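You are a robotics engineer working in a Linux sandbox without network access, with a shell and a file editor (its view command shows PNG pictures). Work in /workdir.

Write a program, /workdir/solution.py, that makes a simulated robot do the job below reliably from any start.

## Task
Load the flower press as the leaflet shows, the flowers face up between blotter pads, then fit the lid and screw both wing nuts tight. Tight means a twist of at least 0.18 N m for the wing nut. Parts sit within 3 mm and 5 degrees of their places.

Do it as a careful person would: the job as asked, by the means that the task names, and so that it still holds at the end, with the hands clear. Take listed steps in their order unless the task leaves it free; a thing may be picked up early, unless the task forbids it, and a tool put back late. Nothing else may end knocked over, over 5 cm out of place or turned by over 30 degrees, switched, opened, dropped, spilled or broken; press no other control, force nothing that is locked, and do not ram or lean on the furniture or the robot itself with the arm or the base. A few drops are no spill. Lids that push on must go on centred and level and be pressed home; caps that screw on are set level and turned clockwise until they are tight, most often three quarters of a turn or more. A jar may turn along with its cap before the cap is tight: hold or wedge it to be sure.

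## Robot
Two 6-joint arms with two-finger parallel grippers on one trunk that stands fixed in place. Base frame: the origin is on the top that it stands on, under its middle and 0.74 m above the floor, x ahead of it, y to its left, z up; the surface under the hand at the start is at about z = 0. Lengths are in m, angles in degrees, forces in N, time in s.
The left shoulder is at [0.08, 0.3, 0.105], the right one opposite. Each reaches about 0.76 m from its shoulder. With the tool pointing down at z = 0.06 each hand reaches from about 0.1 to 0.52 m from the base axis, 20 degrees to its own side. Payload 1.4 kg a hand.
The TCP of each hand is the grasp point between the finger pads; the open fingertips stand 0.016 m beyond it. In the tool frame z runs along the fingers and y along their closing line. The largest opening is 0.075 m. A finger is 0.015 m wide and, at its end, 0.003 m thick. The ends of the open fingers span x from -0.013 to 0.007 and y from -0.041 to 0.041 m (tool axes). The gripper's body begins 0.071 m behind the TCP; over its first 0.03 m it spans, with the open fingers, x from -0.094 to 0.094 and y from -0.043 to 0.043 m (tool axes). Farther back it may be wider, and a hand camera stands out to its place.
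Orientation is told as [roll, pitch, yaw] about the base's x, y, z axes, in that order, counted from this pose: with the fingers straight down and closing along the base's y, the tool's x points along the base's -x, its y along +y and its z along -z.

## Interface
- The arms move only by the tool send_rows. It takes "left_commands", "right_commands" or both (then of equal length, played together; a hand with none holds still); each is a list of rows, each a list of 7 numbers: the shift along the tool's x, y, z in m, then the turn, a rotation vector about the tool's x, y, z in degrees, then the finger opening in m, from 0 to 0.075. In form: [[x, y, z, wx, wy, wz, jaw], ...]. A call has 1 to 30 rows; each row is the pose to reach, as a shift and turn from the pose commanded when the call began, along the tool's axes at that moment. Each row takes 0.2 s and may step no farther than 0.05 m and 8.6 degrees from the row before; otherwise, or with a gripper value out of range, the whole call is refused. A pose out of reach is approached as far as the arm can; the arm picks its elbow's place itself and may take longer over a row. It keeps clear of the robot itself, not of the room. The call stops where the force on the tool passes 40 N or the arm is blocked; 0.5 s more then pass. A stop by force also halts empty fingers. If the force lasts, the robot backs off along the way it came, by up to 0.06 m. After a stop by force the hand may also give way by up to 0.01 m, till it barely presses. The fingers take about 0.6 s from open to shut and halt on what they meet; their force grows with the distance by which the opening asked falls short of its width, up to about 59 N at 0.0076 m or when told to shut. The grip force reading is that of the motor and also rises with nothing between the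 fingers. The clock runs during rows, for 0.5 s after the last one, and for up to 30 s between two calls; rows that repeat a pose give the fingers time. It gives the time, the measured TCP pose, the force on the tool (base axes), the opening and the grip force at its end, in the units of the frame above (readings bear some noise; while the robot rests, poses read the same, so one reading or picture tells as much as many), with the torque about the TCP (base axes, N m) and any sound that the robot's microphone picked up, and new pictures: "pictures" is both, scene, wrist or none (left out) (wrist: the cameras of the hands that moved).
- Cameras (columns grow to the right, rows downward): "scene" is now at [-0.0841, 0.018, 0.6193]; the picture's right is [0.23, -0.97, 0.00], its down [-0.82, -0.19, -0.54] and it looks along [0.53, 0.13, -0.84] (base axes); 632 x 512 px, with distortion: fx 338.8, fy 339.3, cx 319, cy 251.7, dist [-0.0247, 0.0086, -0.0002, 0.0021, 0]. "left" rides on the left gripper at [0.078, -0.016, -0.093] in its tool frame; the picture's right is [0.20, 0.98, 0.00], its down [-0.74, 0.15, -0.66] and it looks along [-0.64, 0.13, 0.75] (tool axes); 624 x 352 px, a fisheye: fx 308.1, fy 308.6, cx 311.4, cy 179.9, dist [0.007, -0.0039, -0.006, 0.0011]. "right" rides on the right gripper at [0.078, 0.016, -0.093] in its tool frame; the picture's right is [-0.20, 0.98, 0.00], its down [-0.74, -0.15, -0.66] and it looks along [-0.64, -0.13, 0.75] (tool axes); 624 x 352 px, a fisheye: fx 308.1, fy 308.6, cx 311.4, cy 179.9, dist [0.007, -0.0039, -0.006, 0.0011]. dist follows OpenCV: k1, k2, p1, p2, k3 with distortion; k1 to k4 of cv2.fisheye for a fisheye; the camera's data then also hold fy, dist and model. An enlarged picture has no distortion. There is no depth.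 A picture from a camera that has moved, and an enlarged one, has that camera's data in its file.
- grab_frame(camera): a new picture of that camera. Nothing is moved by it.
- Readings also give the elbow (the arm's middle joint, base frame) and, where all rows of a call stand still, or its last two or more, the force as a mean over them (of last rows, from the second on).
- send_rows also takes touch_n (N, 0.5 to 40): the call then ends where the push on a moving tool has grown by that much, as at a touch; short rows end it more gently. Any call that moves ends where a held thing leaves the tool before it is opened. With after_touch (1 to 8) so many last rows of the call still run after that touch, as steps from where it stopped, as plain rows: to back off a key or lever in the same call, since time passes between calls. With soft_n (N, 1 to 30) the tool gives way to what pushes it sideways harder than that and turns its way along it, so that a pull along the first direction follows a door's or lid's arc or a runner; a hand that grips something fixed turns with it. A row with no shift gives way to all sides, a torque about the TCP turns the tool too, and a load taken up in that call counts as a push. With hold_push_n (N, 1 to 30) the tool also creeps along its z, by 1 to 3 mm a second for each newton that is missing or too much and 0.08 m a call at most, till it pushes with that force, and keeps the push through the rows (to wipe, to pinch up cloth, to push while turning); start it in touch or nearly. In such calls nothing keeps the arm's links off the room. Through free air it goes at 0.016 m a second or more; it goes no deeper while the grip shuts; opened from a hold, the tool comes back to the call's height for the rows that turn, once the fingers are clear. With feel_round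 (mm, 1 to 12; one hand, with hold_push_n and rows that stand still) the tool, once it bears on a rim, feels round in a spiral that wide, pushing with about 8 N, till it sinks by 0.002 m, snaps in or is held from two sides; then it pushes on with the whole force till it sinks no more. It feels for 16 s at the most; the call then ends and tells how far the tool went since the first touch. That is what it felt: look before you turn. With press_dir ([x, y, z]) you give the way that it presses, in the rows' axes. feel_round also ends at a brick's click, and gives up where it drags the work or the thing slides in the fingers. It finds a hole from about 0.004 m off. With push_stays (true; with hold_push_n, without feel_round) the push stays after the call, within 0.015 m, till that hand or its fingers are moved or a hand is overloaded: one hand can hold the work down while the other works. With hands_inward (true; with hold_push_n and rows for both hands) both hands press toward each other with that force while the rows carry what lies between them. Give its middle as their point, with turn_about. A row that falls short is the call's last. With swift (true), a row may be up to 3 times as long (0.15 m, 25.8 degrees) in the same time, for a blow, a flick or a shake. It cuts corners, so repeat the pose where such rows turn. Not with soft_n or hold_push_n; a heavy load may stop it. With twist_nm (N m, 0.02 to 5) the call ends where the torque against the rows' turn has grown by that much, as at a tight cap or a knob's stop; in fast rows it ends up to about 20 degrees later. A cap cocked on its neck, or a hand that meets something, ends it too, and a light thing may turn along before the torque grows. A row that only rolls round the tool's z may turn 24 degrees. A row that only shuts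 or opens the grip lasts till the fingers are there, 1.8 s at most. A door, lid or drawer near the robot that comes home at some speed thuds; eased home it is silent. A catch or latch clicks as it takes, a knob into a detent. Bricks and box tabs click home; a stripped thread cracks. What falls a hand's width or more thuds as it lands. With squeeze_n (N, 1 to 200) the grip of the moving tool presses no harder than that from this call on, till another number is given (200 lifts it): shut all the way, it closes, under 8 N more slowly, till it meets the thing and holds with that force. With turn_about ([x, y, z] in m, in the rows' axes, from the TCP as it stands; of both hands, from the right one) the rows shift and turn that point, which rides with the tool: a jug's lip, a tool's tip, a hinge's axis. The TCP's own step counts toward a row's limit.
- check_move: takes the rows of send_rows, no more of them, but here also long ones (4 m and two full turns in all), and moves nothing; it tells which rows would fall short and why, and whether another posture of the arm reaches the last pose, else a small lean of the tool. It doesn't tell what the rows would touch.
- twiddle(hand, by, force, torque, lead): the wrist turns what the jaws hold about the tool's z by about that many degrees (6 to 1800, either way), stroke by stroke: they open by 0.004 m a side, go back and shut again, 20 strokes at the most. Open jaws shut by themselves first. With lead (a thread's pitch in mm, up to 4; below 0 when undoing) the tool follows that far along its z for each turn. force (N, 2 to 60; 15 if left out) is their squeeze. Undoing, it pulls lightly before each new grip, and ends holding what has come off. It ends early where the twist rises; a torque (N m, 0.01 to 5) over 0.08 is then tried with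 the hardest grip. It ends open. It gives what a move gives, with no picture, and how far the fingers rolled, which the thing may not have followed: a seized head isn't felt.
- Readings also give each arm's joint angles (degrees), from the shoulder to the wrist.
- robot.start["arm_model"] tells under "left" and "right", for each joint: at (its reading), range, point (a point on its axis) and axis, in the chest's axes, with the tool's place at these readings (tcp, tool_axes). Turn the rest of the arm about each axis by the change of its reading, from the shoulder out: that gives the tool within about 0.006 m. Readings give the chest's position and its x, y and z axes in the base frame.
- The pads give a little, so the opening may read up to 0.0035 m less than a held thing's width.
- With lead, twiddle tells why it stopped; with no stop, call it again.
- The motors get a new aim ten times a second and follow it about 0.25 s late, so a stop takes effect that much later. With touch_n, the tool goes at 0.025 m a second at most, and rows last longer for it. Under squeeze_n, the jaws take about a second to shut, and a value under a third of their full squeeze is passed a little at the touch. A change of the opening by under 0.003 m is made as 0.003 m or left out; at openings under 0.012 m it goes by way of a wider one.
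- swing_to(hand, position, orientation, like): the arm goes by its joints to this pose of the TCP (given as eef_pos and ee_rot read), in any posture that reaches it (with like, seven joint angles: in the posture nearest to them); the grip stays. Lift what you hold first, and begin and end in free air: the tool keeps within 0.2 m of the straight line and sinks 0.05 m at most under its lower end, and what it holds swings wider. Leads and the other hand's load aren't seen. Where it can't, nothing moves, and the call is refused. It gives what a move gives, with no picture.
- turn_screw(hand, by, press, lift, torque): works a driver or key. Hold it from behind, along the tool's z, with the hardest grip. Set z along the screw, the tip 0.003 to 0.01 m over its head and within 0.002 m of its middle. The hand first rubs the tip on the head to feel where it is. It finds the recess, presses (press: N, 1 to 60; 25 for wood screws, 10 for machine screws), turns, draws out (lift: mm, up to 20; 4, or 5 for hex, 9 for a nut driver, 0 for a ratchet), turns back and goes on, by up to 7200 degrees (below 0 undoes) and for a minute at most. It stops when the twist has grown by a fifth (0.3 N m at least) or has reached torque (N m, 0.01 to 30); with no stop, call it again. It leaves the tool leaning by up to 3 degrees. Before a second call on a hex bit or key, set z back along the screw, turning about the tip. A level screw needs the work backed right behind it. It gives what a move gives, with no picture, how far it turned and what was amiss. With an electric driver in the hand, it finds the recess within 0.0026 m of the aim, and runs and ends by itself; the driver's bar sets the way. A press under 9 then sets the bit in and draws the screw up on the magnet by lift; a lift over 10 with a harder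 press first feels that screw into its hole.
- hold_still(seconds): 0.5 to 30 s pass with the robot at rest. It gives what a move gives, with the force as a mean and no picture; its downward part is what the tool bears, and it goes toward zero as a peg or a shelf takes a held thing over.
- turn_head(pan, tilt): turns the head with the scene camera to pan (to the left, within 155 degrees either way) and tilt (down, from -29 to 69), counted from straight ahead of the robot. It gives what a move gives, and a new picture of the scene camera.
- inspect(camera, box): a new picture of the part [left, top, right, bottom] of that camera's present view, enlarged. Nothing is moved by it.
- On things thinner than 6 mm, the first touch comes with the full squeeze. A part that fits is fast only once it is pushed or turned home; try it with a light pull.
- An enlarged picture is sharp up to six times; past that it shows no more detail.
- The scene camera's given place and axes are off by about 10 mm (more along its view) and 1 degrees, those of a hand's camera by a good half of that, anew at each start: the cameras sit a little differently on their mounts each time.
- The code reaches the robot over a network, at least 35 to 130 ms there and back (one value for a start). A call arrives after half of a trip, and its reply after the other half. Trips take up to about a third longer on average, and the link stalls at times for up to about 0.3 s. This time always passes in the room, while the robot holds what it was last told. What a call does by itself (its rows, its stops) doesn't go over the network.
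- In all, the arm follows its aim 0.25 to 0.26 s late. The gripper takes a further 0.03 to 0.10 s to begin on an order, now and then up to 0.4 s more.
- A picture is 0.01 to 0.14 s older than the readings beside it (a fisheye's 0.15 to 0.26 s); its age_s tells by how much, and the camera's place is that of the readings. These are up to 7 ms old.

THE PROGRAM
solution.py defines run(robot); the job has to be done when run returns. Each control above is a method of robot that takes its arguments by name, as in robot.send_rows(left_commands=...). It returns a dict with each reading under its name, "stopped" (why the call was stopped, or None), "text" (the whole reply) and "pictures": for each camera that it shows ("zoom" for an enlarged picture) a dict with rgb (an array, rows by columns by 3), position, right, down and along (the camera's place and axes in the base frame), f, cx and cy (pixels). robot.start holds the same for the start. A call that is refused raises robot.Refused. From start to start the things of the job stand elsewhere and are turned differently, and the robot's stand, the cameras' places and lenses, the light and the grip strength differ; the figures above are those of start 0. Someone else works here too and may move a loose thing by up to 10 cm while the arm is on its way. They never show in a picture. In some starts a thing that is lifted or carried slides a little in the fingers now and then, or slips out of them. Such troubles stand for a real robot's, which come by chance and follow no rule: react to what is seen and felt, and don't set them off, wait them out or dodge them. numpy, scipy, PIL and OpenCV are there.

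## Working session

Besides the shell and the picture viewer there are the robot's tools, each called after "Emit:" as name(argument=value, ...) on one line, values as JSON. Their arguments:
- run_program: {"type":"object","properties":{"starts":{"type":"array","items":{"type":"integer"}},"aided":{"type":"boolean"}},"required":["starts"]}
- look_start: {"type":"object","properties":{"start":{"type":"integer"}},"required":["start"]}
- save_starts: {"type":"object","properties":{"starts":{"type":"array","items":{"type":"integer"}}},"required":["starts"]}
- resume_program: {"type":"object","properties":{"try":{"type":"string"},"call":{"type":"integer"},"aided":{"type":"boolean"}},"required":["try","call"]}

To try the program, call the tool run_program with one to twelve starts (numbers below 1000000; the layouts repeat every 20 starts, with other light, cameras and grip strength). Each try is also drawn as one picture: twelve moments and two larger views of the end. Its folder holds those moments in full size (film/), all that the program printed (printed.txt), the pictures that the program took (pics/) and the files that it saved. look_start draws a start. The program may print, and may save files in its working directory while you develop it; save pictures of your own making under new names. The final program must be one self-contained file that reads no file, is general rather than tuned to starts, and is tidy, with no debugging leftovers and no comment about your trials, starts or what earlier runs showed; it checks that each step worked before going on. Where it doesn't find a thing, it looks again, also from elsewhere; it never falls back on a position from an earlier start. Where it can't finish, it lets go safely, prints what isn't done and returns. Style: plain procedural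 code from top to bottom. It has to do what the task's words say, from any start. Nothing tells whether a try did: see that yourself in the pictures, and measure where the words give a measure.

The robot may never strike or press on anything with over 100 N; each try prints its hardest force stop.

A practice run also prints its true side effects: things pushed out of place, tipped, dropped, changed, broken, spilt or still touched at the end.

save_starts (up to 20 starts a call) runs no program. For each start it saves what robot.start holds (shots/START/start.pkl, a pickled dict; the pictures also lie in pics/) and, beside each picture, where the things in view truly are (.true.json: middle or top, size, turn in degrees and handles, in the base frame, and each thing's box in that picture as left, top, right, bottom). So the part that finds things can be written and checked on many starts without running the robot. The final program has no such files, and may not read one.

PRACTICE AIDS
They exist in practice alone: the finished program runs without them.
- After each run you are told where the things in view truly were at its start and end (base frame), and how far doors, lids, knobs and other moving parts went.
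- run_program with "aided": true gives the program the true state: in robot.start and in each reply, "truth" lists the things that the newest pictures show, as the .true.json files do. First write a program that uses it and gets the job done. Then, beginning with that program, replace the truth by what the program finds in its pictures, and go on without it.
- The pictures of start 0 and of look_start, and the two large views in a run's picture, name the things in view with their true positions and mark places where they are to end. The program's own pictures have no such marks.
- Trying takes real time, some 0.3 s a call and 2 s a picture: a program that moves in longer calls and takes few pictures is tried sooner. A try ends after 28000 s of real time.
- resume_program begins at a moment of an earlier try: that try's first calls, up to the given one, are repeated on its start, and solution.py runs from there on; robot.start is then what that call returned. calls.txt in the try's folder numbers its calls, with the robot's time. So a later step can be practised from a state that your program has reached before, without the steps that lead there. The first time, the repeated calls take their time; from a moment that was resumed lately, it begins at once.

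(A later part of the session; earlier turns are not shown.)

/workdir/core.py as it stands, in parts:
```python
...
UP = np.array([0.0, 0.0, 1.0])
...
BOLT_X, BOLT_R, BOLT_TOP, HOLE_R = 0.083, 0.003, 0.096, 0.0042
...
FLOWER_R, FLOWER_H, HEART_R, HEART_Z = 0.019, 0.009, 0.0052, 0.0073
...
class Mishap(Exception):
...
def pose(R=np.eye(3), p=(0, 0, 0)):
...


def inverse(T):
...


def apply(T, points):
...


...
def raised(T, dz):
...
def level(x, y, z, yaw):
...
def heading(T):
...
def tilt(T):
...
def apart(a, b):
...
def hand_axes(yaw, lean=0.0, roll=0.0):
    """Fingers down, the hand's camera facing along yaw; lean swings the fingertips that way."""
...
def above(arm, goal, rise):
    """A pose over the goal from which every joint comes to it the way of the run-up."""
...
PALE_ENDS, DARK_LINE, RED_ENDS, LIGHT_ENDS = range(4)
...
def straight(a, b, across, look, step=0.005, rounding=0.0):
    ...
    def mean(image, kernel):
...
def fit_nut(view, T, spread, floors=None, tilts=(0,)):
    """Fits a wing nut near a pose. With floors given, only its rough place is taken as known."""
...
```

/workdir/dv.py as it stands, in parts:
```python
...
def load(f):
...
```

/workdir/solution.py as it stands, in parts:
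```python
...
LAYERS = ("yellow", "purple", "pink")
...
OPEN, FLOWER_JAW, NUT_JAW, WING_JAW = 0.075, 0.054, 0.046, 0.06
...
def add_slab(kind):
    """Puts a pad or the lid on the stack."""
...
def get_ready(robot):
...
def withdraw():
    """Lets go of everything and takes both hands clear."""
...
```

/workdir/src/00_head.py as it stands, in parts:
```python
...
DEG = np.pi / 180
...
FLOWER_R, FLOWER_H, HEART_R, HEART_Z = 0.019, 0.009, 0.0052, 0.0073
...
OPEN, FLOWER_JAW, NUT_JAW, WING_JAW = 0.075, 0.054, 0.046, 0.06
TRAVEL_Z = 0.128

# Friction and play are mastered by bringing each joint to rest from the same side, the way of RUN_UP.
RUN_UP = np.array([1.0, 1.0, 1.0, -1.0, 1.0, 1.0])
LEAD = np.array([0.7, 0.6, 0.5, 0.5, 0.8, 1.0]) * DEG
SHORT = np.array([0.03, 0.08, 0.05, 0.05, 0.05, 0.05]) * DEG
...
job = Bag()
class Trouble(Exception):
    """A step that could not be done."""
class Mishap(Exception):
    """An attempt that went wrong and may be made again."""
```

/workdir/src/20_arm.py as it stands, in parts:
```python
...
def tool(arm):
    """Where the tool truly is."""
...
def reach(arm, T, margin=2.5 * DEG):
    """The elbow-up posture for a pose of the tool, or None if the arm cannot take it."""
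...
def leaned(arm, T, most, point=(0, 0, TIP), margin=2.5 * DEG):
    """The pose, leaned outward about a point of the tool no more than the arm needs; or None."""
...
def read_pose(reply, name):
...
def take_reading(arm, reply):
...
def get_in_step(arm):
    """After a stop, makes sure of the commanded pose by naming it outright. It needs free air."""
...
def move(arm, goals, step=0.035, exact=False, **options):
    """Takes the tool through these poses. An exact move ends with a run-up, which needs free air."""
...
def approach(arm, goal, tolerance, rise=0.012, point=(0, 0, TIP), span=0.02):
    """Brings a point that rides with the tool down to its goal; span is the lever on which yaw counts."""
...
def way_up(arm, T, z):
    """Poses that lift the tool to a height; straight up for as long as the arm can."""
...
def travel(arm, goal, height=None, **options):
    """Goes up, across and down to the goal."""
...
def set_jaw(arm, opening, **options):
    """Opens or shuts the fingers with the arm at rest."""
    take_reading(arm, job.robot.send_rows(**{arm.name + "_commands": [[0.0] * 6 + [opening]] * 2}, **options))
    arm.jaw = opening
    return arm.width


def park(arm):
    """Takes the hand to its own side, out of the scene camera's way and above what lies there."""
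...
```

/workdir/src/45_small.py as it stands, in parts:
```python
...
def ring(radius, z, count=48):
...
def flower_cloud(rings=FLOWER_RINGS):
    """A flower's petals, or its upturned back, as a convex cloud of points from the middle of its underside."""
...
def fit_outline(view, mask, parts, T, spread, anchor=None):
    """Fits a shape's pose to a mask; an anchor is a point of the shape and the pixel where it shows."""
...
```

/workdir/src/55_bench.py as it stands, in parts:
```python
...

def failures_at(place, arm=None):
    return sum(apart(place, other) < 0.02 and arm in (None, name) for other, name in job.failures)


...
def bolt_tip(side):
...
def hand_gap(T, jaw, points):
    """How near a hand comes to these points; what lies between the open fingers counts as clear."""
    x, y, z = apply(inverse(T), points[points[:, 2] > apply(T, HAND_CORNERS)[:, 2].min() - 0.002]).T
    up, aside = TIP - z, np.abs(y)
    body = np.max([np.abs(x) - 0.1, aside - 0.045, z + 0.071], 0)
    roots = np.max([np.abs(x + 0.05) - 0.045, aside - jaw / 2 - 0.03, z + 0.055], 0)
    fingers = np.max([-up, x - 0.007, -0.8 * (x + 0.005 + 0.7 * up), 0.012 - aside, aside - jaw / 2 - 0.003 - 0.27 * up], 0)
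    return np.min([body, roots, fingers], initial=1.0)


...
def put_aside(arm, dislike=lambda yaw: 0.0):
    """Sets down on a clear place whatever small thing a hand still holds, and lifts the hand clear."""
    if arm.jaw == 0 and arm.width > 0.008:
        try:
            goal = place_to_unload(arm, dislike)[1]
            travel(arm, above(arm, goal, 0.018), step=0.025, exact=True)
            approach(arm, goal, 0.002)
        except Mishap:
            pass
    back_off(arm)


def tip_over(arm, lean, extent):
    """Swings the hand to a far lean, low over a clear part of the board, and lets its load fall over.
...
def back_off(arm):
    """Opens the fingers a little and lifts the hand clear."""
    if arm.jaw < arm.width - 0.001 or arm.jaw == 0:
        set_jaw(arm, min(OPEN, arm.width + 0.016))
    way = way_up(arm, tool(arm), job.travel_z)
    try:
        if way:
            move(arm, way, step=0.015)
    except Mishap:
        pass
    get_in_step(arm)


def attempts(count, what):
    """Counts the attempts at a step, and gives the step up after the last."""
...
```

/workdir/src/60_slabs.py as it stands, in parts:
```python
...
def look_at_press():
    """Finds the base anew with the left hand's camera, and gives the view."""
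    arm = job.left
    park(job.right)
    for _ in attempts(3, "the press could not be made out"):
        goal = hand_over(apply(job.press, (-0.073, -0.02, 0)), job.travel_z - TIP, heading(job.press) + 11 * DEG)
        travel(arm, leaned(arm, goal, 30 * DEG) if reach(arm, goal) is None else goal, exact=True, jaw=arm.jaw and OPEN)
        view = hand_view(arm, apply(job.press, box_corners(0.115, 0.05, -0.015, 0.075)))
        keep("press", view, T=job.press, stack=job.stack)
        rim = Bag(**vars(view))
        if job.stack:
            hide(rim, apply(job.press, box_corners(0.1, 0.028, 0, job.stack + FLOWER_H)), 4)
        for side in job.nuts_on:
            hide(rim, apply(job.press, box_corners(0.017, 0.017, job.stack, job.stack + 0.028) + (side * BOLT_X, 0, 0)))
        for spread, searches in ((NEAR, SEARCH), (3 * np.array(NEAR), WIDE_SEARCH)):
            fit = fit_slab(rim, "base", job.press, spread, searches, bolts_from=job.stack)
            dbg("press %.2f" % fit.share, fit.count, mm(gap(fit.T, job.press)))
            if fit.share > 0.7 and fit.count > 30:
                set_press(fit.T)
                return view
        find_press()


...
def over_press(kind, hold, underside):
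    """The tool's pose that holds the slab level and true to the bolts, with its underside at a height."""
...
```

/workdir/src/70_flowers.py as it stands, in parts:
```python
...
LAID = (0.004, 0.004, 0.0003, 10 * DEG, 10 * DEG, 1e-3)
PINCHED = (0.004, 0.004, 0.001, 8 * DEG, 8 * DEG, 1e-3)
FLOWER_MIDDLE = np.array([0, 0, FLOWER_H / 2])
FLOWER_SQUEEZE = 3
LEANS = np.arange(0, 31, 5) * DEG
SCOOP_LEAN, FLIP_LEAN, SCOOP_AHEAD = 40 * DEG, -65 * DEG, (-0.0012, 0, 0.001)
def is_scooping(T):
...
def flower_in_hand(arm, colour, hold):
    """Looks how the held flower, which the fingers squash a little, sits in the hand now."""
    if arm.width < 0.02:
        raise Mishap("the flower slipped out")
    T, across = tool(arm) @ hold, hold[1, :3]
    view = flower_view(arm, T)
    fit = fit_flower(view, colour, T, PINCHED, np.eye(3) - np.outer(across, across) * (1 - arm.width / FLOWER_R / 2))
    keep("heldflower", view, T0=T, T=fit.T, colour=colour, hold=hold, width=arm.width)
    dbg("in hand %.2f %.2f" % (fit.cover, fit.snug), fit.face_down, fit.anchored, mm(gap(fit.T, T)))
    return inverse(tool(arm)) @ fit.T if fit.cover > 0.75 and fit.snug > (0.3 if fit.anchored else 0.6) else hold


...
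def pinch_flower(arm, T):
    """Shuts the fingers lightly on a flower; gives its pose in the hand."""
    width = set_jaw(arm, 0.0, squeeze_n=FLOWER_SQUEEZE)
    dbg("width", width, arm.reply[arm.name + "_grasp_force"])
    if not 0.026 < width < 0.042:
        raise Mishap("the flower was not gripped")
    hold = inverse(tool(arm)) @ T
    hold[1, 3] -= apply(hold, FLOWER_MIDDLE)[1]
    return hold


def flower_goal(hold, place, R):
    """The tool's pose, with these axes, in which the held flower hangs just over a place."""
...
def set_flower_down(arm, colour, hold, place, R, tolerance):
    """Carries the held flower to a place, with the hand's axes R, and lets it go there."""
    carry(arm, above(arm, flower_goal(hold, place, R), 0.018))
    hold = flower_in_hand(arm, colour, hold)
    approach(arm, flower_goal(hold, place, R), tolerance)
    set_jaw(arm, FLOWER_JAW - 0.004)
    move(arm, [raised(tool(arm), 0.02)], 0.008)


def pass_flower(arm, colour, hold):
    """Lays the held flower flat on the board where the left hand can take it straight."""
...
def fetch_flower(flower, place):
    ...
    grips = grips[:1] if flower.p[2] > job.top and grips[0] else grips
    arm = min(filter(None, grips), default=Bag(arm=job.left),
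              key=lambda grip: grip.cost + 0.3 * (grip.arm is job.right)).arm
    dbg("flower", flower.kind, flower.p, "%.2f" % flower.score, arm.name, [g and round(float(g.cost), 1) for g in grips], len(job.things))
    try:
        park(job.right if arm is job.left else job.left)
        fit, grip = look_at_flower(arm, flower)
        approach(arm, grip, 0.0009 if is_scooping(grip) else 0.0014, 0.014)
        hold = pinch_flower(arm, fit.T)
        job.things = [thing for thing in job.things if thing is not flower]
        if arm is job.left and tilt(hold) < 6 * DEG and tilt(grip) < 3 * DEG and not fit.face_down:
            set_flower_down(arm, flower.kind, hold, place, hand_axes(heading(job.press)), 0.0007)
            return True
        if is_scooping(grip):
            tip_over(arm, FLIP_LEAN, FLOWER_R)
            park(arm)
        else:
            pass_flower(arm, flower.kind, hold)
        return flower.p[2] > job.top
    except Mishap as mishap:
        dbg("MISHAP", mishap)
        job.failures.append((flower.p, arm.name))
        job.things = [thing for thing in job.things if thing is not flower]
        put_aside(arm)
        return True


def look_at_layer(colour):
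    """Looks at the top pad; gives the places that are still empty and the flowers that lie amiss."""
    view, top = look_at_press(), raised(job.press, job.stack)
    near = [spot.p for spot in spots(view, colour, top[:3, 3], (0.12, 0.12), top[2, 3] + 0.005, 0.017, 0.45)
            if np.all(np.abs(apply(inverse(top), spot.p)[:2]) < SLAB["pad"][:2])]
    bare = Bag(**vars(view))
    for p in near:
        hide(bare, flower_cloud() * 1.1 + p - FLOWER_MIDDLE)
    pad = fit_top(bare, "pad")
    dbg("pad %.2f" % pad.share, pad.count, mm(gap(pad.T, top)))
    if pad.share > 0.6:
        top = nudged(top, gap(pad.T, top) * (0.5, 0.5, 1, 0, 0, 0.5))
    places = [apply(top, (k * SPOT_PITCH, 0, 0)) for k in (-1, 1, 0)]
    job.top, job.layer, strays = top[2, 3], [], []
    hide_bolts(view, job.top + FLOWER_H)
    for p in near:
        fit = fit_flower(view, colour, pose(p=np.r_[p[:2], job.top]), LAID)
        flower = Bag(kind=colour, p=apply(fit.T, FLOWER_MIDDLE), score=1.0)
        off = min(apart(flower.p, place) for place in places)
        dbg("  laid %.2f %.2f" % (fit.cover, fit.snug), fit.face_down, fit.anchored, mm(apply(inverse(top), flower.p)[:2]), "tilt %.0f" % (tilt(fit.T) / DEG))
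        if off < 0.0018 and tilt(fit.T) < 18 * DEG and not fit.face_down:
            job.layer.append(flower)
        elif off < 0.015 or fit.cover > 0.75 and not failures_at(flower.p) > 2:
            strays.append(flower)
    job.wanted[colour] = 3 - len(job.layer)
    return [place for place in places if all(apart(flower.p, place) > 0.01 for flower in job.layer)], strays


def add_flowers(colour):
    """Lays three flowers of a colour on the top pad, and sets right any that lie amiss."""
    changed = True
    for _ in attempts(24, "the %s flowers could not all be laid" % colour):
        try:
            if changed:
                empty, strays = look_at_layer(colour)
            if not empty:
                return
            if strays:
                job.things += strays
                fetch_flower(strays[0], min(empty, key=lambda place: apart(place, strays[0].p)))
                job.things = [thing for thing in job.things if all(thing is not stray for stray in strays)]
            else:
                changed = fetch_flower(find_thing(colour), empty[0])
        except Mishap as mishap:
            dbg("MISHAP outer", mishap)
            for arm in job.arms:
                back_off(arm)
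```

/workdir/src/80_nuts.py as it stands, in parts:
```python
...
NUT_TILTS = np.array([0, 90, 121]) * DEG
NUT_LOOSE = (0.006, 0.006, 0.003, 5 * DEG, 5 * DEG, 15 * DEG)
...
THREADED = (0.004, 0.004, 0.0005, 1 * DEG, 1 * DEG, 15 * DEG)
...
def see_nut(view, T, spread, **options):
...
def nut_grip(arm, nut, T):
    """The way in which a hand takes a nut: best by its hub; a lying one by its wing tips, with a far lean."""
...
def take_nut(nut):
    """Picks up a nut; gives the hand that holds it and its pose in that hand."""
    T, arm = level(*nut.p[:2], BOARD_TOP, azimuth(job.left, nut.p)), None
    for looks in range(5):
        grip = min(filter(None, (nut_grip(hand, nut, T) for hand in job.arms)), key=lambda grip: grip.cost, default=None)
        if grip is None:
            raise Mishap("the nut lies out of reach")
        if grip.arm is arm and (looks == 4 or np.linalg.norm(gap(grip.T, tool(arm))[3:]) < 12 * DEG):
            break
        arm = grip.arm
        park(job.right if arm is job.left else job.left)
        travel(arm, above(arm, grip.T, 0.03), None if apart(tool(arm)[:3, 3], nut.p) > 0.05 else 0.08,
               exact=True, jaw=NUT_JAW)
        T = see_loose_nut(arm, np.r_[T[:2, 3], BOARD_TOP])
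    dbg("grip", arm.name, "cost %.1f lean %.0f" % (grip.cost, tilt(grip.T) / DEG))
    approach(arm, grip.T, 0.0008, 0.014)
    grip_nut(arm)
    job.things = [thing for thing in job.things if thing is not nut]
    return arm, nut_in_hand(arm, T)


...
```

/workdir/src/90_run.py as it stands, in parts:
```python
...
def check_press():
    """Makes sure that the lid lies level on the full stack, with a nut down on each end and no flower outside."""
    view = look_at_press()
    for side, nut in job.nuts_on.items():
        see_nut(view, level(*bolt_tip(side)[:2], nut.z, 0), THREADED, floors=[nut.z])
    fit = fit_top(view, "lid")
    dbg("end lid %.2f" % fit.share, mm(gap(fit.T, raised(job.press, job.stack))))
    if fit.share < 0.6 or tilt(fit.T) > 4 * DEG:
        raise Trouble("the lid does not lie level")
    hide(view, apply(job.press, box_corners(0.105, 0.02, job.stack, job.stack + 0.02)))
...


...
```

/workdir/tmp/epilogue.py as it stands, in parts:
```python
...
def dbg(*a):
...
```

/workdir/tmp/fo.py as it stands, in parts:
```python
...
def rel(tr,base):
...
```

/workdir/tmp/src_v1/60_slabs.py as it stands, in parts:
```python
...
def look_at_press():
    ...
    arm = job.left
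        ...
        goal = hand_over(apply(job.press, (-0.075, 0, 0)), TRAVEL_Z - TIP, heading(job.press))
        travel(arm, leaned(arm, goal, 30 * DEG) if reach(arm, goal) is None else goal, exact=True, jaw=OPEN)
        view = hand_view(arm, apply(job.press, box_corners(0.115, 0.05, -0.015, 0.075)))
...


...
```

```bash
cd /workdir; cat > tmp/fo5.py <<'E'
import pickle,sys,glob,re,numpy as np
exec(open('tmp/fo.py').read().split("d='runs/'")[0])
rows=[]
for d in sorted(glob.glob('runs/%s_*'%sys.argv[1])):
    L={e[0]:e for e in pickle.load(open(d+'/log.pkl','rb'))}; seen=set(); padoff=np.zeros(2)
    for l in open(d+'/dbg.txt'):
        m=re.search(r'\[(\d+) .*\] pad \S+ \d+ \[(.*)\]',l)
        if m: padoff=np.array(m.group(2).split()[:2],float)
        m=re.search(r'\[(\d+) .*laid .* (\w+) \[(.*)\] tilt',l)
        if not m: continue
        n=int(m.group(1)); x,y=map(float,m.group(3).split()); k=round(x/48)
        t=L[n][3].get('truth'); t=t['things'] if isinstance(t,dict) else t
        b=[q for q in t if q['name']=='press base']
        if not b: continue
        r=rel(t,b[0]); lay=max([q[0] for q in r if q[0]%2],default=None)
        if (lay,k) not in r: continue
        yaw=np.radians(b[0]['yaw']); yaw+=np.pi*(np.sin(yaw)>0)
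        R=np.array([[np.cos(yaw),np.sin(yaw)],[-np.sin(yaw),np.cos(yaw)]])
        e=np.array([x-48*k,y])
        key=(lay,k,*np.round(r[lay,k][1]/3))
        rows.append((k,lay,*e,*(e+0.5*R@padoff),*r[lay,k][1],m.group(2)=='True',key not in seen)); seen.add(key)
A=np.array(rows,float); A=A[np.hypot(A[:,2],A[:,3])<5]
np.set_printoptions(precision=2,suppress=True)
for k in (-1,0,1):
    B=A[A[:,0]==k]; F=B[B[:,9]>0]; print(k,len(B),'first seen mean',F[:,2:4].mean(0),'sd',F[:,2:4].std(0),'true mean',F[:,6:8].mean(0),F[:,6:8].std(0),'| est-true',(B[:,4:6]-B[:,6:8]).mean(0),(B[:,4:6]-B[:,6:8]).std(0),'anch',B[:,8].mean().round(2))
for lay in (1,3,5):
    B=A[A[:,1]==lay]; print('layer',lay,'true',B[:,6:8].mean(0),B[:,6:8].std(0),'est-true',(B[:,4:6]-B[:,6:8]).mean(0),(B[:,4:6]-B[:,6:8]).std(0))
E
python3 tmp/fo5.py 035;python3 tmp/fo5.py 034
```

```text
-1 130 first seen mean [-0.31  0.29] sd [0.82 0.61] true mean [-0.38  0.22] [1.04 0.79] | est-true [ 0.21 -0.07] [0.54 0.47] anch 1.0
0 41 first seen mean [0.21 0.01] sd [0.85 0.65] true mean [-0.31  0.06] [1.02 0.94] | est-true [ 0.65 -0.11] [0.48 0.46] anch 1.0
1 88 first seen mean [ 0.43 -0.13] sd [0.82 0.93] true mean [-0.03  0.07] [1.02 1.2 ] | est-true [ 0.72 -0.24] [0.56 0.51] anch 1.0
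layer 1 true [-0.54 -0.08] [0.83 1.06] est-true [ 0.26 -0.17] [0.56 0.44]
layer 3 true [0.2 0.1] [1.02 0.74] est-true [ 0.57 -0.07] [0.63 0.44]
layer 5 true [-0.37  0.51] [0.92 0.78] est-true [ 0.53 -0.15] [0.51 0.57]
-1 116 first seen mean [-0.23 -0.01] sd [0.94 0.81] true mean [-0.52 -0.1 ] [1.02 1.05] | est-true [0.39 0.03] [0.4  0.42] anch 1.0
0 40 first seen mean [0.35 0.  ] sd [0.91 0.56] true mean [-0.28 -0.04] [1.1  0.77] | est-true [ 0.68 -0.02] [0.52 0.42] anch 1.0
1 74 first seen mean [ 0.3  -0.06] sd [0.93 0.58] true mean [-0.43  0.24] [1.07 0.81] | est-true [ 0.94 -0.34] [0.5 0.5] anch 1.0
layer 1 true [-0.72  0.09] [0.94 1.04] est-true [ 0.51 -0.11] [0.51 0.52]
layer 3 true [-0.25 -0.02] [0.91 0.78] est-true [ 0.72 -0.09] [0.51 0.46]
layer 5 true [-0.43  0.03] [0.93 0.64] est-true [ 0.61 -0.1 ] [0.52 0.44]
```

```bash
cd /workdir; cat > tmp/fo6.py <<'E'
import glob,re,sys,numpy as np
rows=[]
for f in sorted(glob.glob('runs/%s*/dbg.txt'%sys.argv[1])):
    Ls=open(f).read().split('\n'); prev=[]
    for i,l in enumerate(Ls):
        if 'in hand' in l:
            ih=np.array(l.split('[')[-1].strip(']').split(),float)
            j=i+1
            while 'glide' in Ls[j]: j+=1
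            if j==i+1 or '] press' not in Ls[j] or '] pad' not in Ls[j+1]: continue
            miss=np.array(Ls[j-1].split('[')[-1].strip(']').split(),float)
            press=np.array(Ls[j].split('[')[-1].strip(']').split(),float)
            pad=np.array(Ls[j+1].split('[')[-1].strip(']').split(),float)
            k=j+2; laid=[]
            while 'laid' in Ls[k]:
                laid.append(np.array(Ls[k].split('[')[-1].split(']')[0].split(),float)); k+=1
            new=[p for p in laid if all(np.linalg.norm(p-q)>1.2 for q in prev)] if len(laid)>1 else laid
            prev=laid
            if len(new)==1:
                p=new[0]; rows.append((p[0]-48*round(p[0]/48),p[1],-(-miss[1]),-miss[0],-press[1],press[0],j-i-1,ih[3],ih[4],-ih[1],ih[0]))
A=np.array(rows); A=A[np.hypot(A[:,0],A[:,1])<4]
np.set_printoptions(precision=2,suppress=True,linewidth=200)
print(len(A),'cols: laid x,y | hand x,y | press x,y | glides | tilts | in-hand shift'); print(A.mean(0)); print(A.std(0)); print(np.corrcoef(A.T)[:2])
E
python3 tmp/fo6.py 035; python3 tmp/fo6.py 034
```

```text
114 cols: laid x,y | hand x,y | press x,y | glides | tilts | in-hand shift
[ 0.09  0.11  0.01 -0.02  0.03 -0.01  2.72 -0.04 -0.77 -0.06  0.29]
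[0.89 0.65 0.29 0.32 0.46 0.35 2.07 1.86 1.9  1.45 0.29]
[[ 1.   -0.32  0.18 -0.2  -0.39  0.19 -0.22 -0.01 -0.07 -0.1  -0.13]
 [-0.32  1.    0.1   0.46  0.1  -0.34  0.19  0.08 -0.16  0.09 -0.21]]
104 cols: laid x,y | hand x,y | press x,y | glides | tilts | in-hand shift
[ 0.16  0.01  0.   -0.    0.02  0.    3.17 -0.32 -0.57  0.13  0.17]
[0.92 0.66 0.3  0.27 0.5  0.34 2.19 1.7  2.01 1.26 0.33]
[[ 1.   -0.11  0.45  0.11 -0.36  0.3   0.04  0.02  0.01 -0.21 -0.02]
 [-0.11  1.   -0.03  0.55  0.16 -0.37 -0.19  0.15 -0.12 -0.03 -0.4 ]]
```

```bash
cd /workdir; cp -r src tmp/src_035; python3 - <<'E'
def sub(f,a,b):
    s=open(f).read(); assert s.count(a)==1,(f,a,s.count(a)); open(f,'w').write(s.replace(a,b))
sub('src/00_head.py','''TRAVEL_Z = 0.128
''','''TRAVEL_Z = 0.128

# Fingers that are told to shut may crush a flower, however light the squeeze; a fixed opening bounds their travel.
FLOWER_PINCH = 0.0355
''')
sub('src/20_arm.py','''    take_reading(arm, job.robot.send_rows(**{arm.name + "_commands": [[0.0] * 6 + [opening]] * 2}, **options))
    arm.jaw = opening
    return arm.width
''','''    reply = job.robot.send_rows(**{arm.name + "_commands": [[0.0] * 6 + [opening]] * 2}, **options)
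    take_reading(arm, reply)
    arm.jaw = opening
    if reply["stopped"]:
        arm.command, arm.in_step = read_pose(reply, arm.name), False
    return arm.width


def is_shut(arm):
    return arm.jaw in (0, FLOWER_PINCH)


def lift(arm):
    """Takes the hand up to the height at which it travels, as far as it gets."""
    way = way_up(arm, tool(arm), job.travel_z)
    try:
        if way:
            move(arm, way, step=0.015)
    except Mishap:
        pass
''')
sub('src/55_bench.py','''    if arm.jaw < arm.width - 0.001 or arm.jaw == 0:
        set_jaw(arm, min(OPEN, arm.width + 0.016))
    way = way_up(arm, tool(arm), job.travel_z)
    try:
        if way:
            move(arm, way, step=0.015)
    except Mishap:
        pass
    get_in_step(arm)''','''    if is_shut(arm) or arm.jaw < arm.width - 0.001:
        set_jaw(arm, min(OPEN, arm.width + 0.016))
    lift(arm)
    get_in_step(arm)''')
sub('src/55_bench.py','if arm.jaw == 0 and arm.width > 0.008:','if is_shut(arm) and arm.width > 0.008:')
sub('src/55_bench.py','''    fingers = np.max([-up, x - 0.007, -0.8 * (x + 0.005 + 0.7 * up), 0.012 - aside, aside - jaw / 2 - 0.003 - 0.27 * up], 0)
    return np.min([body, roots, fingers], initial=1.0)''','''    beams = np.max([np.abs(x + 0.045) - 0.05, np.abs(aside - jaw / 2 - 0.014) - 0.013, z + 0.04], 0)
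    fingers = np.max([-up, x - 0.007, -0.8 * (x + 0.005 + 0.7 * up), 0.012 - aside,
                      aside - jaw / 2 - 0.003 - 0.27 * up], 0)
    return np.min([body, roots, beams, fingers], initial=1.0)''')
sub('src/60_slabs.py','''        travel(arm, leaned(arm, goal, 30 * DEG) if reach(arm, goal) is None else goal, exact=True, jaw=arm.jaw and OPEN)''','''        travel(arm, leaned(arm, goal, 30 * DEG) if reach(arm, goal) is None else goal, exact=True, jaw=OPEN)''')
f='src/70_flowers.py'
sub(f,'FLOWER_SQUEEZE = 3\n','')
sub(f,'''    """Looks how the held flower, which the fingers squash a little, sits in the hand now."""
    if arm.width < 0.02:
        raise Mishap("the flower slipped out")
''','''    """Looks how the held flower, which the fingers squash a little, sits in the hand now; None if it is gone."""
''')
sub(f,'''    return inverse(tool(arm)) @ fit.T if fit.cover > 0.75 and fit.snug > (0.3 if fit.anchored else 0.6) else hold
''','''    if fit.cover < 0.6:
        return None
    return inverse(tool(arm)) @ fit.T if fit.cover > 0.75 and fit.snug > (0.3 if fit.anchored else 0.6) else hold
''')
sub(f,'''    width = set_jaw(arm, 0.0, squeeze_n=FLOWER_SQUEEZE)
    dbg("width", width, arm.reply[arm.name + "_grasp_force"])
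    if not 0.026 < width < 0.042:
        raise Mishap("the flower was not gripped")
''','''    for _ in range(2):
        set_jaw(arm, FLOWER_PINCH, squeeze_n=200)
        dbg("width", arm.width, arm.reply[arm.name + "_grasp_force"])
''')
sub(f,'''    hold = flower_in_hand(arm, colour, hold)
    approach(''','''    hold = flower_in_hand(arm, colour, hold)
    if hold is None:
        raise Mishap("the flower slipped out")
    approach(''')
sub(f,'''        hold = pinch_flower(arm, fit.T)
        job.things = [thing for thing in job.things if thing is not flower]
        if arm is job.left and tilt(hold) < 6 * DEG and tilt(grip) < 3 * DEG and not fit.face_down:
            set_flower_down(arm, flower.kind, hold, place, hand_axes(heading(job.press)), 0.0007)
            return True
        if is_scooping(grip):
            tip_over(arm, FLIP_LEAN, FLOWER_R)
            park(arm)
        else:
            pass_flower(arm, flower.kind, hold)
        return flower.p[2] > job.top
    except Mishap as mishap:
        dbg("MISHAP", mishap)
        job.failures.append((flower.p, arm.name))
        job.things = [thing for thing in job.things if thing is not flower]
        put_aside(arm)
        return True
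''','''        hold = pinch_flower(arm, fit.T)
        if is_scooping(grip):
            tip_over(arm, FLIP_LEAN, FLOWER_R)
            forget(flower)
            park(arm)
            return flower.p[2] > job.top
        forget(flower)
        if arm is job.left and tilt(hold) < 6 * DEG and tilt(grip) < 3 * DEG and not fit.face_down:
            set_flower_down(arm, flower.kind, hold, place, hand_axes(heading(job.press)), 0.0007)
            return True
        pass_flower(arm, flower.kind, hold)
        return flower.p[2] > job.top
    except Mishap as mishap:
        dbg("MISHAP", mishap)
        job.failures.append((flower.p, arm.name))
        forget(flower)
        if is_shut(arm):
            lift(arm)
            if flower_in_hand(arm, flower.kind, hold) is None:
                set_jaw(arm, FLOWER_JAW)
        put_aside(arm)
        return True
''')
sub(f,'''def look_at_layer(colour):
    """Looks at the top pad; gives the places that are still empty and the flowers that lie amiss."""''','''def look_at_layer(colour, tolerance):
    """Looks at the top pad; gives the places that are still empty and the flowers that lie amiss."""''')
sub(f,'pose(p=np.r_[p[:2], job.top]), LAID)','pose(p=np.r_[p[:2], job.top + LOFT]), LAID)')
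sub(f,'if off < 0.0018 and','if off < tolerance and')
sub(f,'''FLOWER_MIDDLE = np.array([0, 0, FLOWER_H / 2])
''','''FLOWER_MIDDLE, LOFT = np.array([0, 0, FLOWER_H / 2]), 0.0007
''')
sub(f,'''    changed = True
    for _ in attempts(24''','''    changed, tolerance = True, 0.0014
    for _ in attempts(24''')
sub(f,'empty, strays = look_at_layer(colour)','empty, strays = look_at_layer(colour, tolerance)')
sub(f,'''                job.things = [thing for thing in job.things if all(thing is not stray for stray in strays)]
''','''                forget(*strays)
                tolerance = min(tolerance + 0.00015, 0.002)
''')
sub('src/55_bench.py','''def failures_at(''','''def forget(*things):
    job.things = [thing for thing in job.things if all(thing is not other for other in things)]


def failures_at(''')
s=open('src/80_nuts.py').read(); s=s.replace('job.things = [thing for thing in job.things if thing is not nut]','forget(nut)'); open('src/80_nuts.py','w').write(s)
sub('src/90_run.py','''        see_nut(view, level(*bolt_tip(side)[:2], nut.z, 0), THREADED, floors=[nut.z])
''','''        if fit_nut(view, level(*bolt_tip(side)[:2], nut.z, 0), THREADED, floors=[nut.z]).cover < 0.5:
            raise Trouble("a wing nut is not on its bolt")
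''')
E
./build.sh; python3 lint.py; python3 strip.py; cat mkdev.sh
```

```text
unused: ['run']
long lines: []
long 942 121
long 1089 125
long 1451 121
long 1485 121
long 1623 121
long 1629 125
long 1923 123
long 1956 121
long 2002 122
2299 lines
#!/bin/sh
./build.sh && cat core.py tmp/epilogue.py > solution.py && python3 -c "import ast;ast.parse(open('solution.py').read())" && python3 lint.py
```

```bash
cd /workdir; python3 - <<'E'
def sub(f,a,b):
    s=open(f).read(); assert s.count(a)==1,(f,a,s.count(a)); open(f,'w').write(s.replace(a,b))
sub('src/20_arm.py','''    except Mishap:
        pass
''','''    except Mishap:
        pass
    get_in_step(arm)
''')
sub('src/55_bench.py','''    lift(arm)
    get_in_step(arm)''','''    lift(arm)''')
sub('src/70_flowers.py','''    hold = flower_in_hand(arm, colour, hold)
    if hold is None:
        raise Mishap("the flower slipped out")
    approach(arm, flower_goal(hold, place, R), tolerance)''','''    seen = flower_in_hand(arm, colour, hold)
    if seen is None or apart(seen[:3, 3], hold[:3, 3]) > 0.009:
        raise Mishap("the flower has slipped")
    approach(arm, flower_goal(seen, place, R), tolerance)''')
E
./build.sh; python3 strip.py >/dev/null; awk 'length>120{print FILENAME":"FNR": "$0}' src/*.py | grep -v "dbg(\|keep("; cat strip.py; cat src/50_calib.py | sed -n 1,215p
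```

```text
src/45_small.py:138:     fit = fit_outline(view, mask, [flower_cloud() @ squash], T, spread, None if heart is None else (HEART_Z * UP, heart))
src/50_calib.py:95:         marks = [level(px, py, mark.T[2, 3], yaw) for mark, (px, py, yaw) in zip(job.marks, x[2 * size + 6:].reshape(-1, 3))]
src/55_bench.py:245:         if option.cost < 5 and upright is not None and all(reach(arm, T, 5 * DEG) is not None for T in (option.T, high)):
src/60_slabs.py:12:     job.bolts = np.vstack([np.linspace(apply(job.press, (side * BOLT_X, 0, 0)), bolt_tip(side), 13) for side in (-1, 1)])
src/60_slabs.py:158:         aside = 0.0012 * (attempt > 1) * np.array([np.cos(attempt * np.pi / 2), np.sin(attempt * np.pi / 2), 0, 0, 0, 0])
src/60_slabs.py:167:         move(arm, [raised(tool(arm), 0.015), above(arm, over_press(kind, hold, BOLT_TOP + 0.003), 0.011)], 0.005, exact=True)
src/80_nuts.py:33:     T = see_nut(view, pose(p=np.r_[near[0].p[:2], place[2]] if near else place), NUT_LOOSE, floors=floors, tilts=NUT_TILTS)
src/80_nuts.py:66:         grip = min(filter(None, (nut_grip(hand, nut, T) for hand in job.arms)), key=lambda grip: grip.cost, default=None)
src/80_nuts.py:114:     edges = [straight(-0.007 * UP, -0.002 * UP, side * np.cross(away, UP), RED_ENDS, 0.0005, -BOLT_R) for side in (-1, 1)]
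"""core.py minus dbg()/keep() statements -> final.py"""
import ast,sys
src=open('core.py').read(); lines=src.split('\n'); tree=ast.parse(src); drop=set()
def isdbg(s):
    if isinstance(s,ast.Expr) and isinstance(s.value,ast.Call) and getattr(s.value.func,'id','') in('dbg','keep'): return True
    if isinstance(s,ast.If) and not s.orelse and all(isdbg(b) for b in s.body): return True
    return False
for n in ast.walk(tree):
    if isinstance(n,ast.stmt) and isdbg(n): drop|=set(range(n.lineno-1,n.end_lineno))
out='\n'.join(l for i,l in enumerate(lines) if i not in drop)
t=ast.parse(out)
# unused exception names
ls=out.split('\n')
for n in ast.walk(t):
    if isinstance(n,ast.ExceptHandler) and n.name and not any(isinstance(m,ast.Name) and m.id==n.name for b in n.body for m in ast.walk(b)):
        ls[n.lineno-1]=ls[n.lineno-1].replace(' as '+n.name,'')
out='\n'.join(ls); ast.parse(out)
open('final.py','w').write(out)
for i,l in enumerate(ls):
    if len(l)>120: print('long',i+1,len(l))
    if 'dbg' in l or 'mm(' in l.replace('per_mm(','') or 'keep(' in l: print('left',i+1,l)
print(len(ls),'lines')
# ---------------------------------------------------------------- first survey and calibration

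LOOSE = (0.012, 0.012, 0.012, 5 * DEG, 5 * DEG, 5 * DEG)
BENCH, BENCH_HALF = np.array([0.35, 0.15, 0.0]), (0.27, 0.50)


def board_tint(view, points):
    """The commonest hue among the brighter of these points, which is the board's."""
    pixels = project(view, points.reshape(-1, 1, 3))
    smooth = [cv2.GaussianBlur(channel, (0, 0), 1.5) for channel in (view.red, view.yellow, view.light)]
    red, yellow, light, clear = (sample(channel, pixels)[:, 0] for channel in smooth + [view.clear])
    keep = (clear > 0.99) & (light >= np.median(light[clear > 0.99]))
    hues = np.c_[red, yellow][keep][::max(1, keep.sum() // 1500)]
    near = np.abs(hues[:, None] - hues[None]).max(-1) < 0.04
    return np.median(hues[near[near.sum(1).argmax()]], 0)


def find_slabs(look, kind, count, avoid=(), top=None, least=0.6):
    """Looks for slabs of a kind that lie on the bench, or at about the height top."""
    wide = look(box_corners(BENCH_HALF[0] + 0.05, BENCH_HALF[1] + 0.05, 0, 0.02) + BENCH)
    found = []

    def new(T):
        return not any(np.all(np.abs(apply(inverse(other), T[:3, 3])[:2]) < (0.08, 0.02))
                       for other in [*avoid, *(fit.T for fit in found)])

    for guess in slab_candidates(wide, kind, BENCH, *BENCH_HALF, top or RESTING_TOP[kind], count + 5):
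        if len(found) < count and new(guess) and guess[0, 3] < job.back[0]:
            view = look(apply(guess, box_corners(0.125, 0.06, -0.02, 0.08)))
            fit = search_slab(view, kind, guess, LOOSE)
            if fit.share > least and fit.count > 60 and new(fit.T):
                found.append(fit)
    return found


def first_survey():
    """Finds base, lid and pads; what the scene camera saw of them goes into the calibration."""
    job.scene_tint = None
    middle = ground_grid((0.33, 0.03), 0.15, 0.2, BOARD_TOP, 0.006)
    job.scene_tint = board_tint(scene_view(middle.reshape(-1, 3)), middle)
    job.marks, job.sightings, job.back = [], [], (0.55, 0.0)
    for kind, count in (("lid", 1), ("base", 1), ("pad", 4)):
        fits = find_slabs(scene_view, kind, count, [mark.T for mark in job.marks])
        if not fits:
            for arm in job.arms:
                park(arm)
            fits = find_slabs(scene_view, kind, count, [mark.T for mark in job.marks], least=0.5)
        if not fits:
            raise Trouble("the %s was not found" % kind)
        for fit in fits:
            job.marks.append(Bag(kind=kind, T=level(*fit.T[:2, 3], RESTING_TOP[kind], heading(fit.T))))
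            add_sighting(None, job.scene_given, len(job.marks) - 1, fit)
    adjust()


def add_sighting(arm, camera, index, fit):
    noise = np.diag(np.array([3e-4] * 3 + [0.08 * DEG] * 3) ** 2)
    covariance = np.linalg.inv(fit.information + np.eye(6)) + noise
    job.sightings.append(Bag(arm=arm, index=index, seen=inverse(camera) @ fit.T,
                             joints=arm and (arm.motor.copy(), arm.slack.copy()),
                             whiten=np.linalg.cholesky(np.linalg.inv(covariance)).T))


def eye(arm, motor, slack, errors):
    """Where a hand's camera would be with these errors."""
    T = chain(arm.model, links(arm, motor, slack, errors))[0]
    return stand(arm, errors) @ T @ nudged(arm.mount, errors[10:16])


def sight_fingertips(arm, views):
    """Finds the ends of the open fingers, which stay dark in all of the hand's pictures."""
    view = Bag(lens=arm.lens, T=arm.eye)
    light = np.max([v.light for v in views], 0)
    arm.tips = []
    for side in (-1, 1):
        end = np.array([FINGER_END[0], side * (OPEN / 2 + FINGER_END[1]), TIP])
        expected, ahead = project(view, [end, end + (0.001, 0, 0.001)])
        grid = expected + np.stack(np.meshgrid(np.arange(-35, 35, 0.25), np.arange(-35, 50, 0.25)), -1)
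        patch = sample(light, grid)
        dark = patch < 0.65 * np.percentile(patch[-80:], 10) + 0.35 * np.percentile(patch[:140], 50)
        labels = cv2.connectedComponents(dark.astype(np.uint8))[1]
        if dark[-1].any():
            finger = grid[labels == np.bincount(labels[-1][dark[-1]]).argmax()]
            outward = unit(ahead - expected)
            far = finger @ outward
            middle = finger[far > far.max() - 1.0].mean(0)
            arm.tips.append((end, middle + outward * (far.max() - middle @ outward)))


def adjust():
    """Finds the errors of arms and cameras, and the slabs' places, that best explain all sightings."""
    size, scene_spread = len(ERROR_MEAN), np.array([0.01] * 3 + [1 * DEG] * 3)

    def unpack(x):
        marks = [level(px, py, mark.T[2, 3], yaw) for mark, (px, py, yaw) in zip(job.marks, x[2 * size + 6:].reshape(-1, 3))]
        return {"left": x[:size], "right": x[size:2 * size]}, x[2 * size:2 * size + 6], marks

    def misses(x):
        errors, scene, marks = unpack(x)
        terms = [(e - ERROR_MEAN) / ERROR_SPREAD for e in errors.values()] + [scene / scene_spread]
        for arm in job.arms:
            camera = nudged(arm.mount, errors[arm.name][10:16])
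            terms += [(project(Bag(lens=arm.lens, T=camera), end) - pixel) / 0.5 for end, pixel in arm.tips]
        cameras = {}
        for s in job.sightings:
            key = s.arm and s.joints[0].tobytes()
            if key not in cameras:
                cameras[key] = eye(s.arm, *s.joints, errors[s.arm.name]) if s.arm else nudged(job.scene_given, scene)
            miss = s.whiten @ gap(cameras[key] @ s.seen, marks[s.index])
            terms.append(miss / (1 + miss @ miss / 16) ** 0.25)
        return np.concatenate(terms)

    start = np.r_[job.left.errors, job.right.errors, job.scene_errors,
                  np.ravel([(*mark.T[:2, 3], heading(mark.T)) for mark in job.marks])]
    result = least_squares(misses, start, method="lm", x_scale=0.01, ftol=1e-4)
    errors, job.scene_errors, marks = unpack(result.x)
    for arm in job.arms:
        set_errors(arm, errors[arm.name])
    for mark, T in zip(job.marks, marks):
        mark.T = T
    job.misfit = np.linalg.norm(result.fun[-6 * len(job.sightings):].reshape(-1, 6), axis=1)


def swing_view(view):
    """Turns a hand camera's assumed pose till the slabs' colours lie where the slabs are."""
    maps = {kind: cv2.GaussianBlur((2 * likeness(view, kind) - 1) * view.clear, (0, 0), 3) for kind in ("pad", "lid")}
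    groups = []
    for mark in job.marks:
        length, width, _ = SLAB[mark.kind]
        for grow, sign in ((-0.007, 1), (0.009, -1)):
            rim = ([(x * length, y * (width + grow), 0) for x in np.linspace(-0.9, 0.9, 7) for y in (-1, 1)]
                   + [(x * (length + grow), y * width, 0) for x in (-1, 1) for y in (-0.6, 0, 0.6)])
            groups.append((maps["pad" if mark.kind == "pad" else "lid"], apply(mark.T, rim) - view.T[:3, 3], sign))
    best = np.zeros(3)
    for step, count in ((1.5 * DEG, 6), (0.5 * DEG, 2)):
        ticks = np.arange(-count, count + 1) * step
        turns = best + np.stack(np.meshgrid(ticks, ticks, ticks), -1).reshape(-1, 3)
        spins = np.array([spin(turn) for turn in turns])
        score = sum(sign * sample(image, project(view, rays @ spins + view.T[:3, 3])).sum(1)
                    for image, rays, sign in groups)
        best = turns[(score - 100 * (turns ** 2).sum(1)).argmax()]
    view.T = nudged(view.T, np.r_[0, 0, 0, best])


def sight_marks(arm, views):
    """Adds what a hand's camera sees of the slabs to the sightings."""
    view = hand_view(arm)
    if arm.tint is None:
        base = next(mark.T for mark in job.marks if mark.kind == "base")
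        arm.tint = board_tint(view, ground_grid(base[:2, 3] - (0.03, 0.12), 0.12, 0.16, BOARD_TOP, 0.005))
        view = hand_view(arm)
    views.append(view)
    swing_view(view)
    count = 0
    for index, mark in enumerate(job.marks):
        if np.linalg.norm(mark.T[:3, 3] - view.T[:3, 3]) < 0.45:
            fit = fit_slab(view, mark.kind, mark.T, LOOSE)
            if fit.share > 0.75 and fit.count > 55:
                add_sighting(arm, view.T, index, fit)
                count += 1
    return count


def view_pose(arm, target, yaw, lean=0.0, roll=0.0, height=TRAVEL_Z, ahead=24 * DEG):
    """A pose at this height from which the hand's camera sees the target above the fingertips."""
    R = hand_axes(yaw, lean, roll)
    ray, offset = R @ (-np.sin(ahead), 0.1 * -np.sign(arm.mount[1, 3]), np.cos(ahead)), R @ arm.mount[:3, 3]
    return pose(R, target - ray * (target[2] - height - offset[2]) / ray[2] - offset)


def calibrate():
    """Shows each hand's camera the slabs from several postures."""
    base, lid = (next(mark.T[:3, 3] for mark in job.marks if mark.kind == kind) for kind in ("base", "lid"))
    pads = sorted((mark.T[:3, 3] for mark in job.marks if mark.kind == "pad"), key=lambda p: p[0])
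    rack, kit = np.mean(pads, 0), (2 * base + lid) / 3
    plans = {"left": [(kit + (0, 0.05, 0), -60, 22, 0, 0.16), (rack, -85, 0, 0, 0.12), (rack, 0, 0, 0, 0.12),
                      (rack, 80, 0, 0, 0.10), (pads[0], -60, 0, 0, 0.07), (pads[-1], -90, 0, 0, 0.07),
                      (rack, -90, 15, 0, 0.08), (rack, 70, 15, 10, 0.12), (pads[-1], -10, 20, 0, 0.10),
                      (base + (0, 0.05, 0), -90, 0, 0, 0.13), (base - (0, 0.04, 0), -90, 0, 0, 0.13),
                      (kit, -10, 0, 0, 0.13), (kit, 45, 0, 0, 0.13)],
             "right": [(kit, 55, 32, 0, 0.16), (kit, 90, 25, 0, 0.14), (kit, 30, 25, 0, 0.14),
                       (base, 70, 42, 0, 0.17), (base - (0, 0.05, 0), 100, 10, 0, 0.13),
                       (base - (0, 0.05, 0), 60, 12, -15, 0.13), (kit, 75, 38, 15, 0.13),
                       (base - (0, 0.03, 0), 120, 25, 0, 0.14), (base - (0, 0.03, 0), 0, 15, 25, 0.14)]}
    for arm in job.arms:
        good, views = 0, []
        for target, yaw, lean, roll, height in plans[arm.name]:
            goal = leaned(arm, view_pose(arm, target, yaw * DEG, lean * DEG, roll * DEG, height), 25 * DEG,
                          margin=5 * DEG)
            if goal is None:
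                continue
            try:
                travel(arm, goal, 0.135 if good < 2 or arm is job.right else height, exact=True, pictures="wrist")
            except Mishap:
                back_off(arm)
                continue
            if sight_marks(arm, views):
                good += 1
                if good in (1, 2, 4, 7):
                    adjust()
        if good < 4:
            raise Trouble("the %s arm could not be calibrated" % arm.name)
        sight_fingertips(arm, views)
        adjust()
        park(arm)


def set_up(robot):
    job.robot = robot
    job.arms = job.left, job.right = [make_arm(name, robot.start) for name in ("left", "right")]
    job.scene_given = camera_pose(robot.start["pictures"]["scene"])
    job.scene_lens = lens_of(robot.start["pictures"]["scene"])
    job.scene_errors, job.travel_z = np.zeros(6), TRAVEL_Z
```

```bash
cd /workdir; python3 - <<'E'
def sub(f,a,b):
    s=open(f).read(); assert s.count(a)==1,(f,a,s.count(a)); open(f,'w').write(s.replace(a,b))
sub('src/45_small.py','''    fit = fit_outline(view, mask, [flower_cloud() @ squash], T, spread, None if heart is None else (HEART_Z * UP, heart))
''','''    anchor = None if heart is None else (HEART_Z * UP, heart)
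    fit = fit_outline(view, mask, [flower_cloud() @ squash], T, spread, anchor)
''')
sub('src/50_calib.py','''        marks = [level(px, py, mark.T[2, 3], yaw) for mark, (px, py, yaw) in zip(job.marks, x[2 * size + 6:].reshape(-1, 3))]
''','''        places = x[2 * size + 6:].reshape(-1, 3)
        marks = [level(px, py, mark.T[2, 3], yaw) for mark, (px, py, yaw) in zip(job.marks, places)]
''')
sub('src/55_bench.py','''        if option.cost < 5 and upright is not None and all(reach(arm, T, 5 * DEG) is not None for T in (option.T, high)):
''','''        if (option.cost < 5 and upright is not None
                and all(reach(arm, T, 5 * DEG) is not None for T in (option.T, high))):
''')
sub('src/60_slabs.py','''    job.bolts = np.vstack([np.linspace(apply(job.press, (side * BOLT_X, 0, 0)), bolt_tip(side), 13) for side in (-1, 1)])
''','''    job.bolts = np.vstack([np.linspace(apply(job.press, (side * BOLT_X, 0, 0)), bolt_tip(side), 13)
                           for side in (-1, 1)])
''')
sub('src/60_slabs.py','''        aside = 0.0012 * (attempt > 1) * np.array([np.cos(attempt * np.pi / 2), np.sin(attempt * np.pi / 2), 0, 0, 0, 0])
''','''        aside = np.r_[ring(0.0012 * (attempt > 1), 0, 4)[attempt % 4], 0, 0, 0]
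''')
sub('src/60_slabs.py','''        move(arm, [raised(tool(arm), 0.015), above(arm, over_press(kind, hold, BOLT_TOP + 0.003), 0.011)], 0.005, exact=True)
''','''        again = above(arm, over_press(kind, hold, BOLT_TOP + 0.003), 0.011)
        move(arm, [raised(tool(arm), 0.015), again], 0.005, exact=True)
''')
sub('src/80_nuts.py','''    T = see_nut(view, pose(p=np.r_[near[0].p[:2], place[2]] if near else place), NUT_LOOSE, floors=floors, tilts=NUT_TILTS)
''','''    place = np.r_[near[0].p[:2], place[2]] if near else place
    T = see_nut(view, pose(p=place), NUT_LOOSE, floors=floors, tilts=NUT_TILTS)
''')
sub('src/80_nuts.py','''        grip = min(filter(None, (nut_grip(hand, nut, T) for hand in job.arms)), key=lambda grip: grip.cost, default=None)
''','''        grips = [nut_grip(hand, nut, T) for hand in job.arms]
        grip = min(filter(None, grips), key=lambda grip: grip.cost, default=None)
''')
sub('src/80_nuts.py','''    edges = [straight(-0.007 * UP, -0.002 * UP, side * np.cross(away, UP), RED_ENDS, 0.0005, -BOLT_R) for side in (-1, 1)]
''','''    edges = [straight(-0.007 * UP, -0.002 * UP, side * np.cross(away, UP), RED_ENDS, 0.0005, -BOLT_R)
             for side in (-1, 1)]
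''')
E
./build.sh; python3 strip.py; python3 lint.py; grep -h -B1 "tip over" runs/03[45]*/dbg.txt | grep width | cut -d']' -f2 | tr '\n' ';'; echo; grep -h "width 0.0[23][0-9]* [0-9]" runs/035*/dbg.txt | awk '{printf "%.0f\n",$4*1000}' | sort -n | uniq -c | tr '\n' ';'
```

```text
2307 lines
unused: ['run']
long lines: []

      1 28;      2 29;     13 30;     42 31;    106 32;     19 33;     10 34;
```

```bash
cd /workdir; grep -c "tip over" runs/0*/dbg.txt | grep -v ":0"; for f in $(grep -l "tip over" runs/0*/dbg.txt); do grep -B1 "tip over" $f | cut -c1-110 | sed "s|^|$f |"; done | grep width | head -20
```

```text
runs/024_start0/dbg.txt:4
runs/024_start11/dbg.txt:4
runs/024_start6/dbg.txt:5
runs/029_start17/dbg.txt:1
runs/029_start2/dbg.txt:1
runs/029_start4/dbg.txt:1
runs/024_start0/dbg.txt [64 158s] width 0.0315 11.8
runs/024_start0/dbg.txt [109 276s] width 0.0315 2.6
runs/024_start0/dbg.txt [125 547s] width 0.0308 6.8
runs/024_start0/dbg.txt [142 881s] width 0.03 5.1
runs/024_start11/dbg.txt [51 143s] width 0.033 13.2
runs/024_start11/dbg.txt [79 235s] width 0.0321 4.7
runs/024_start11/dbg.txt [94 286s] width 0.0304 4.2
runs/024_start11/dbg.txt [122 349s] width 0.0316 3.0
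runs/024_start6/dbg.txt [47 127s] width 0.0294 18.9
runs/024_start6/dbg.txt [63 225s] width 0.0308 4.2
runs/024_start6/dbg.txt [78 326s] width 0.0301 5.6
runs/024_start6/dbg.txt [98 433s] width 0.0294 5.5
runs/024_start6/dbg.txt [121 483s] width 0.0297 5.0
runs/029_start17/dbg.txt [367 3483s] width 0.0325 2.7
runs/029_start2/dbg.txt [102 314s] width 0.0318 2.9
runs/029_start4/dbg.txt [218 717s] width 0.0335 1.8
```

```bash
cd /workdir; python3 - <<'E'
def sub(f,a,b):
    s=open(f).read(); assert s.count(a)==1,(f,a,s.count(a)); open(f,'w').write(s.replace(a,b))
sub('src/20_arm.py','return arm.jaw in (0, FLOWER_PINCH)','return arm.jaw <= FLOWER_PINCH')
sub('src/55_bench.py','set_jaw(arm, min(OPEN, arm.width + 0.016))','set_jaw(arm, min(OPEN, max(NUT_JAW, arm.width + 0.016)))')
f='src/70_flowers.py'
sub(f,'''    """Shuts the fingers lightly on a flower; gives its pose in the hand."""
    for _ in range(2):
        set_jaw(arm, FLOWER_PINCH, squeeze_n=200)
''','''    """Shuts the fingers lightly on a flower, a little more on one that would not come; gives its pose in the hand."""
    opening = FLOWER_PINCH - 0.001 * int(np.clip(failures_at(T[:3, 3]) - 1, 0, 3))
    for _ in range(2):
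        set_jaw(arm, opening, squeeze_n=200)
''')
sub(f,'''            tip_over(arm, FLIP_LEAN, FLOWER_R)
''','''            job.failures.append((flower.p, arm.name))
            tip_over(arm, FLIP_LEAN, FLOWER_R)
''')
E
./mkdev.sh; cat >> solution.py <<'E'
def _run(robot):
    get_ready(robot)
    for c in LAYERS[:2]:
        add_slab('pad'); add_flowers(c)
        if time.time()-_T0>1100: break
    withdraw()
E
```

```text
unused: ['run']
long lines: []
```

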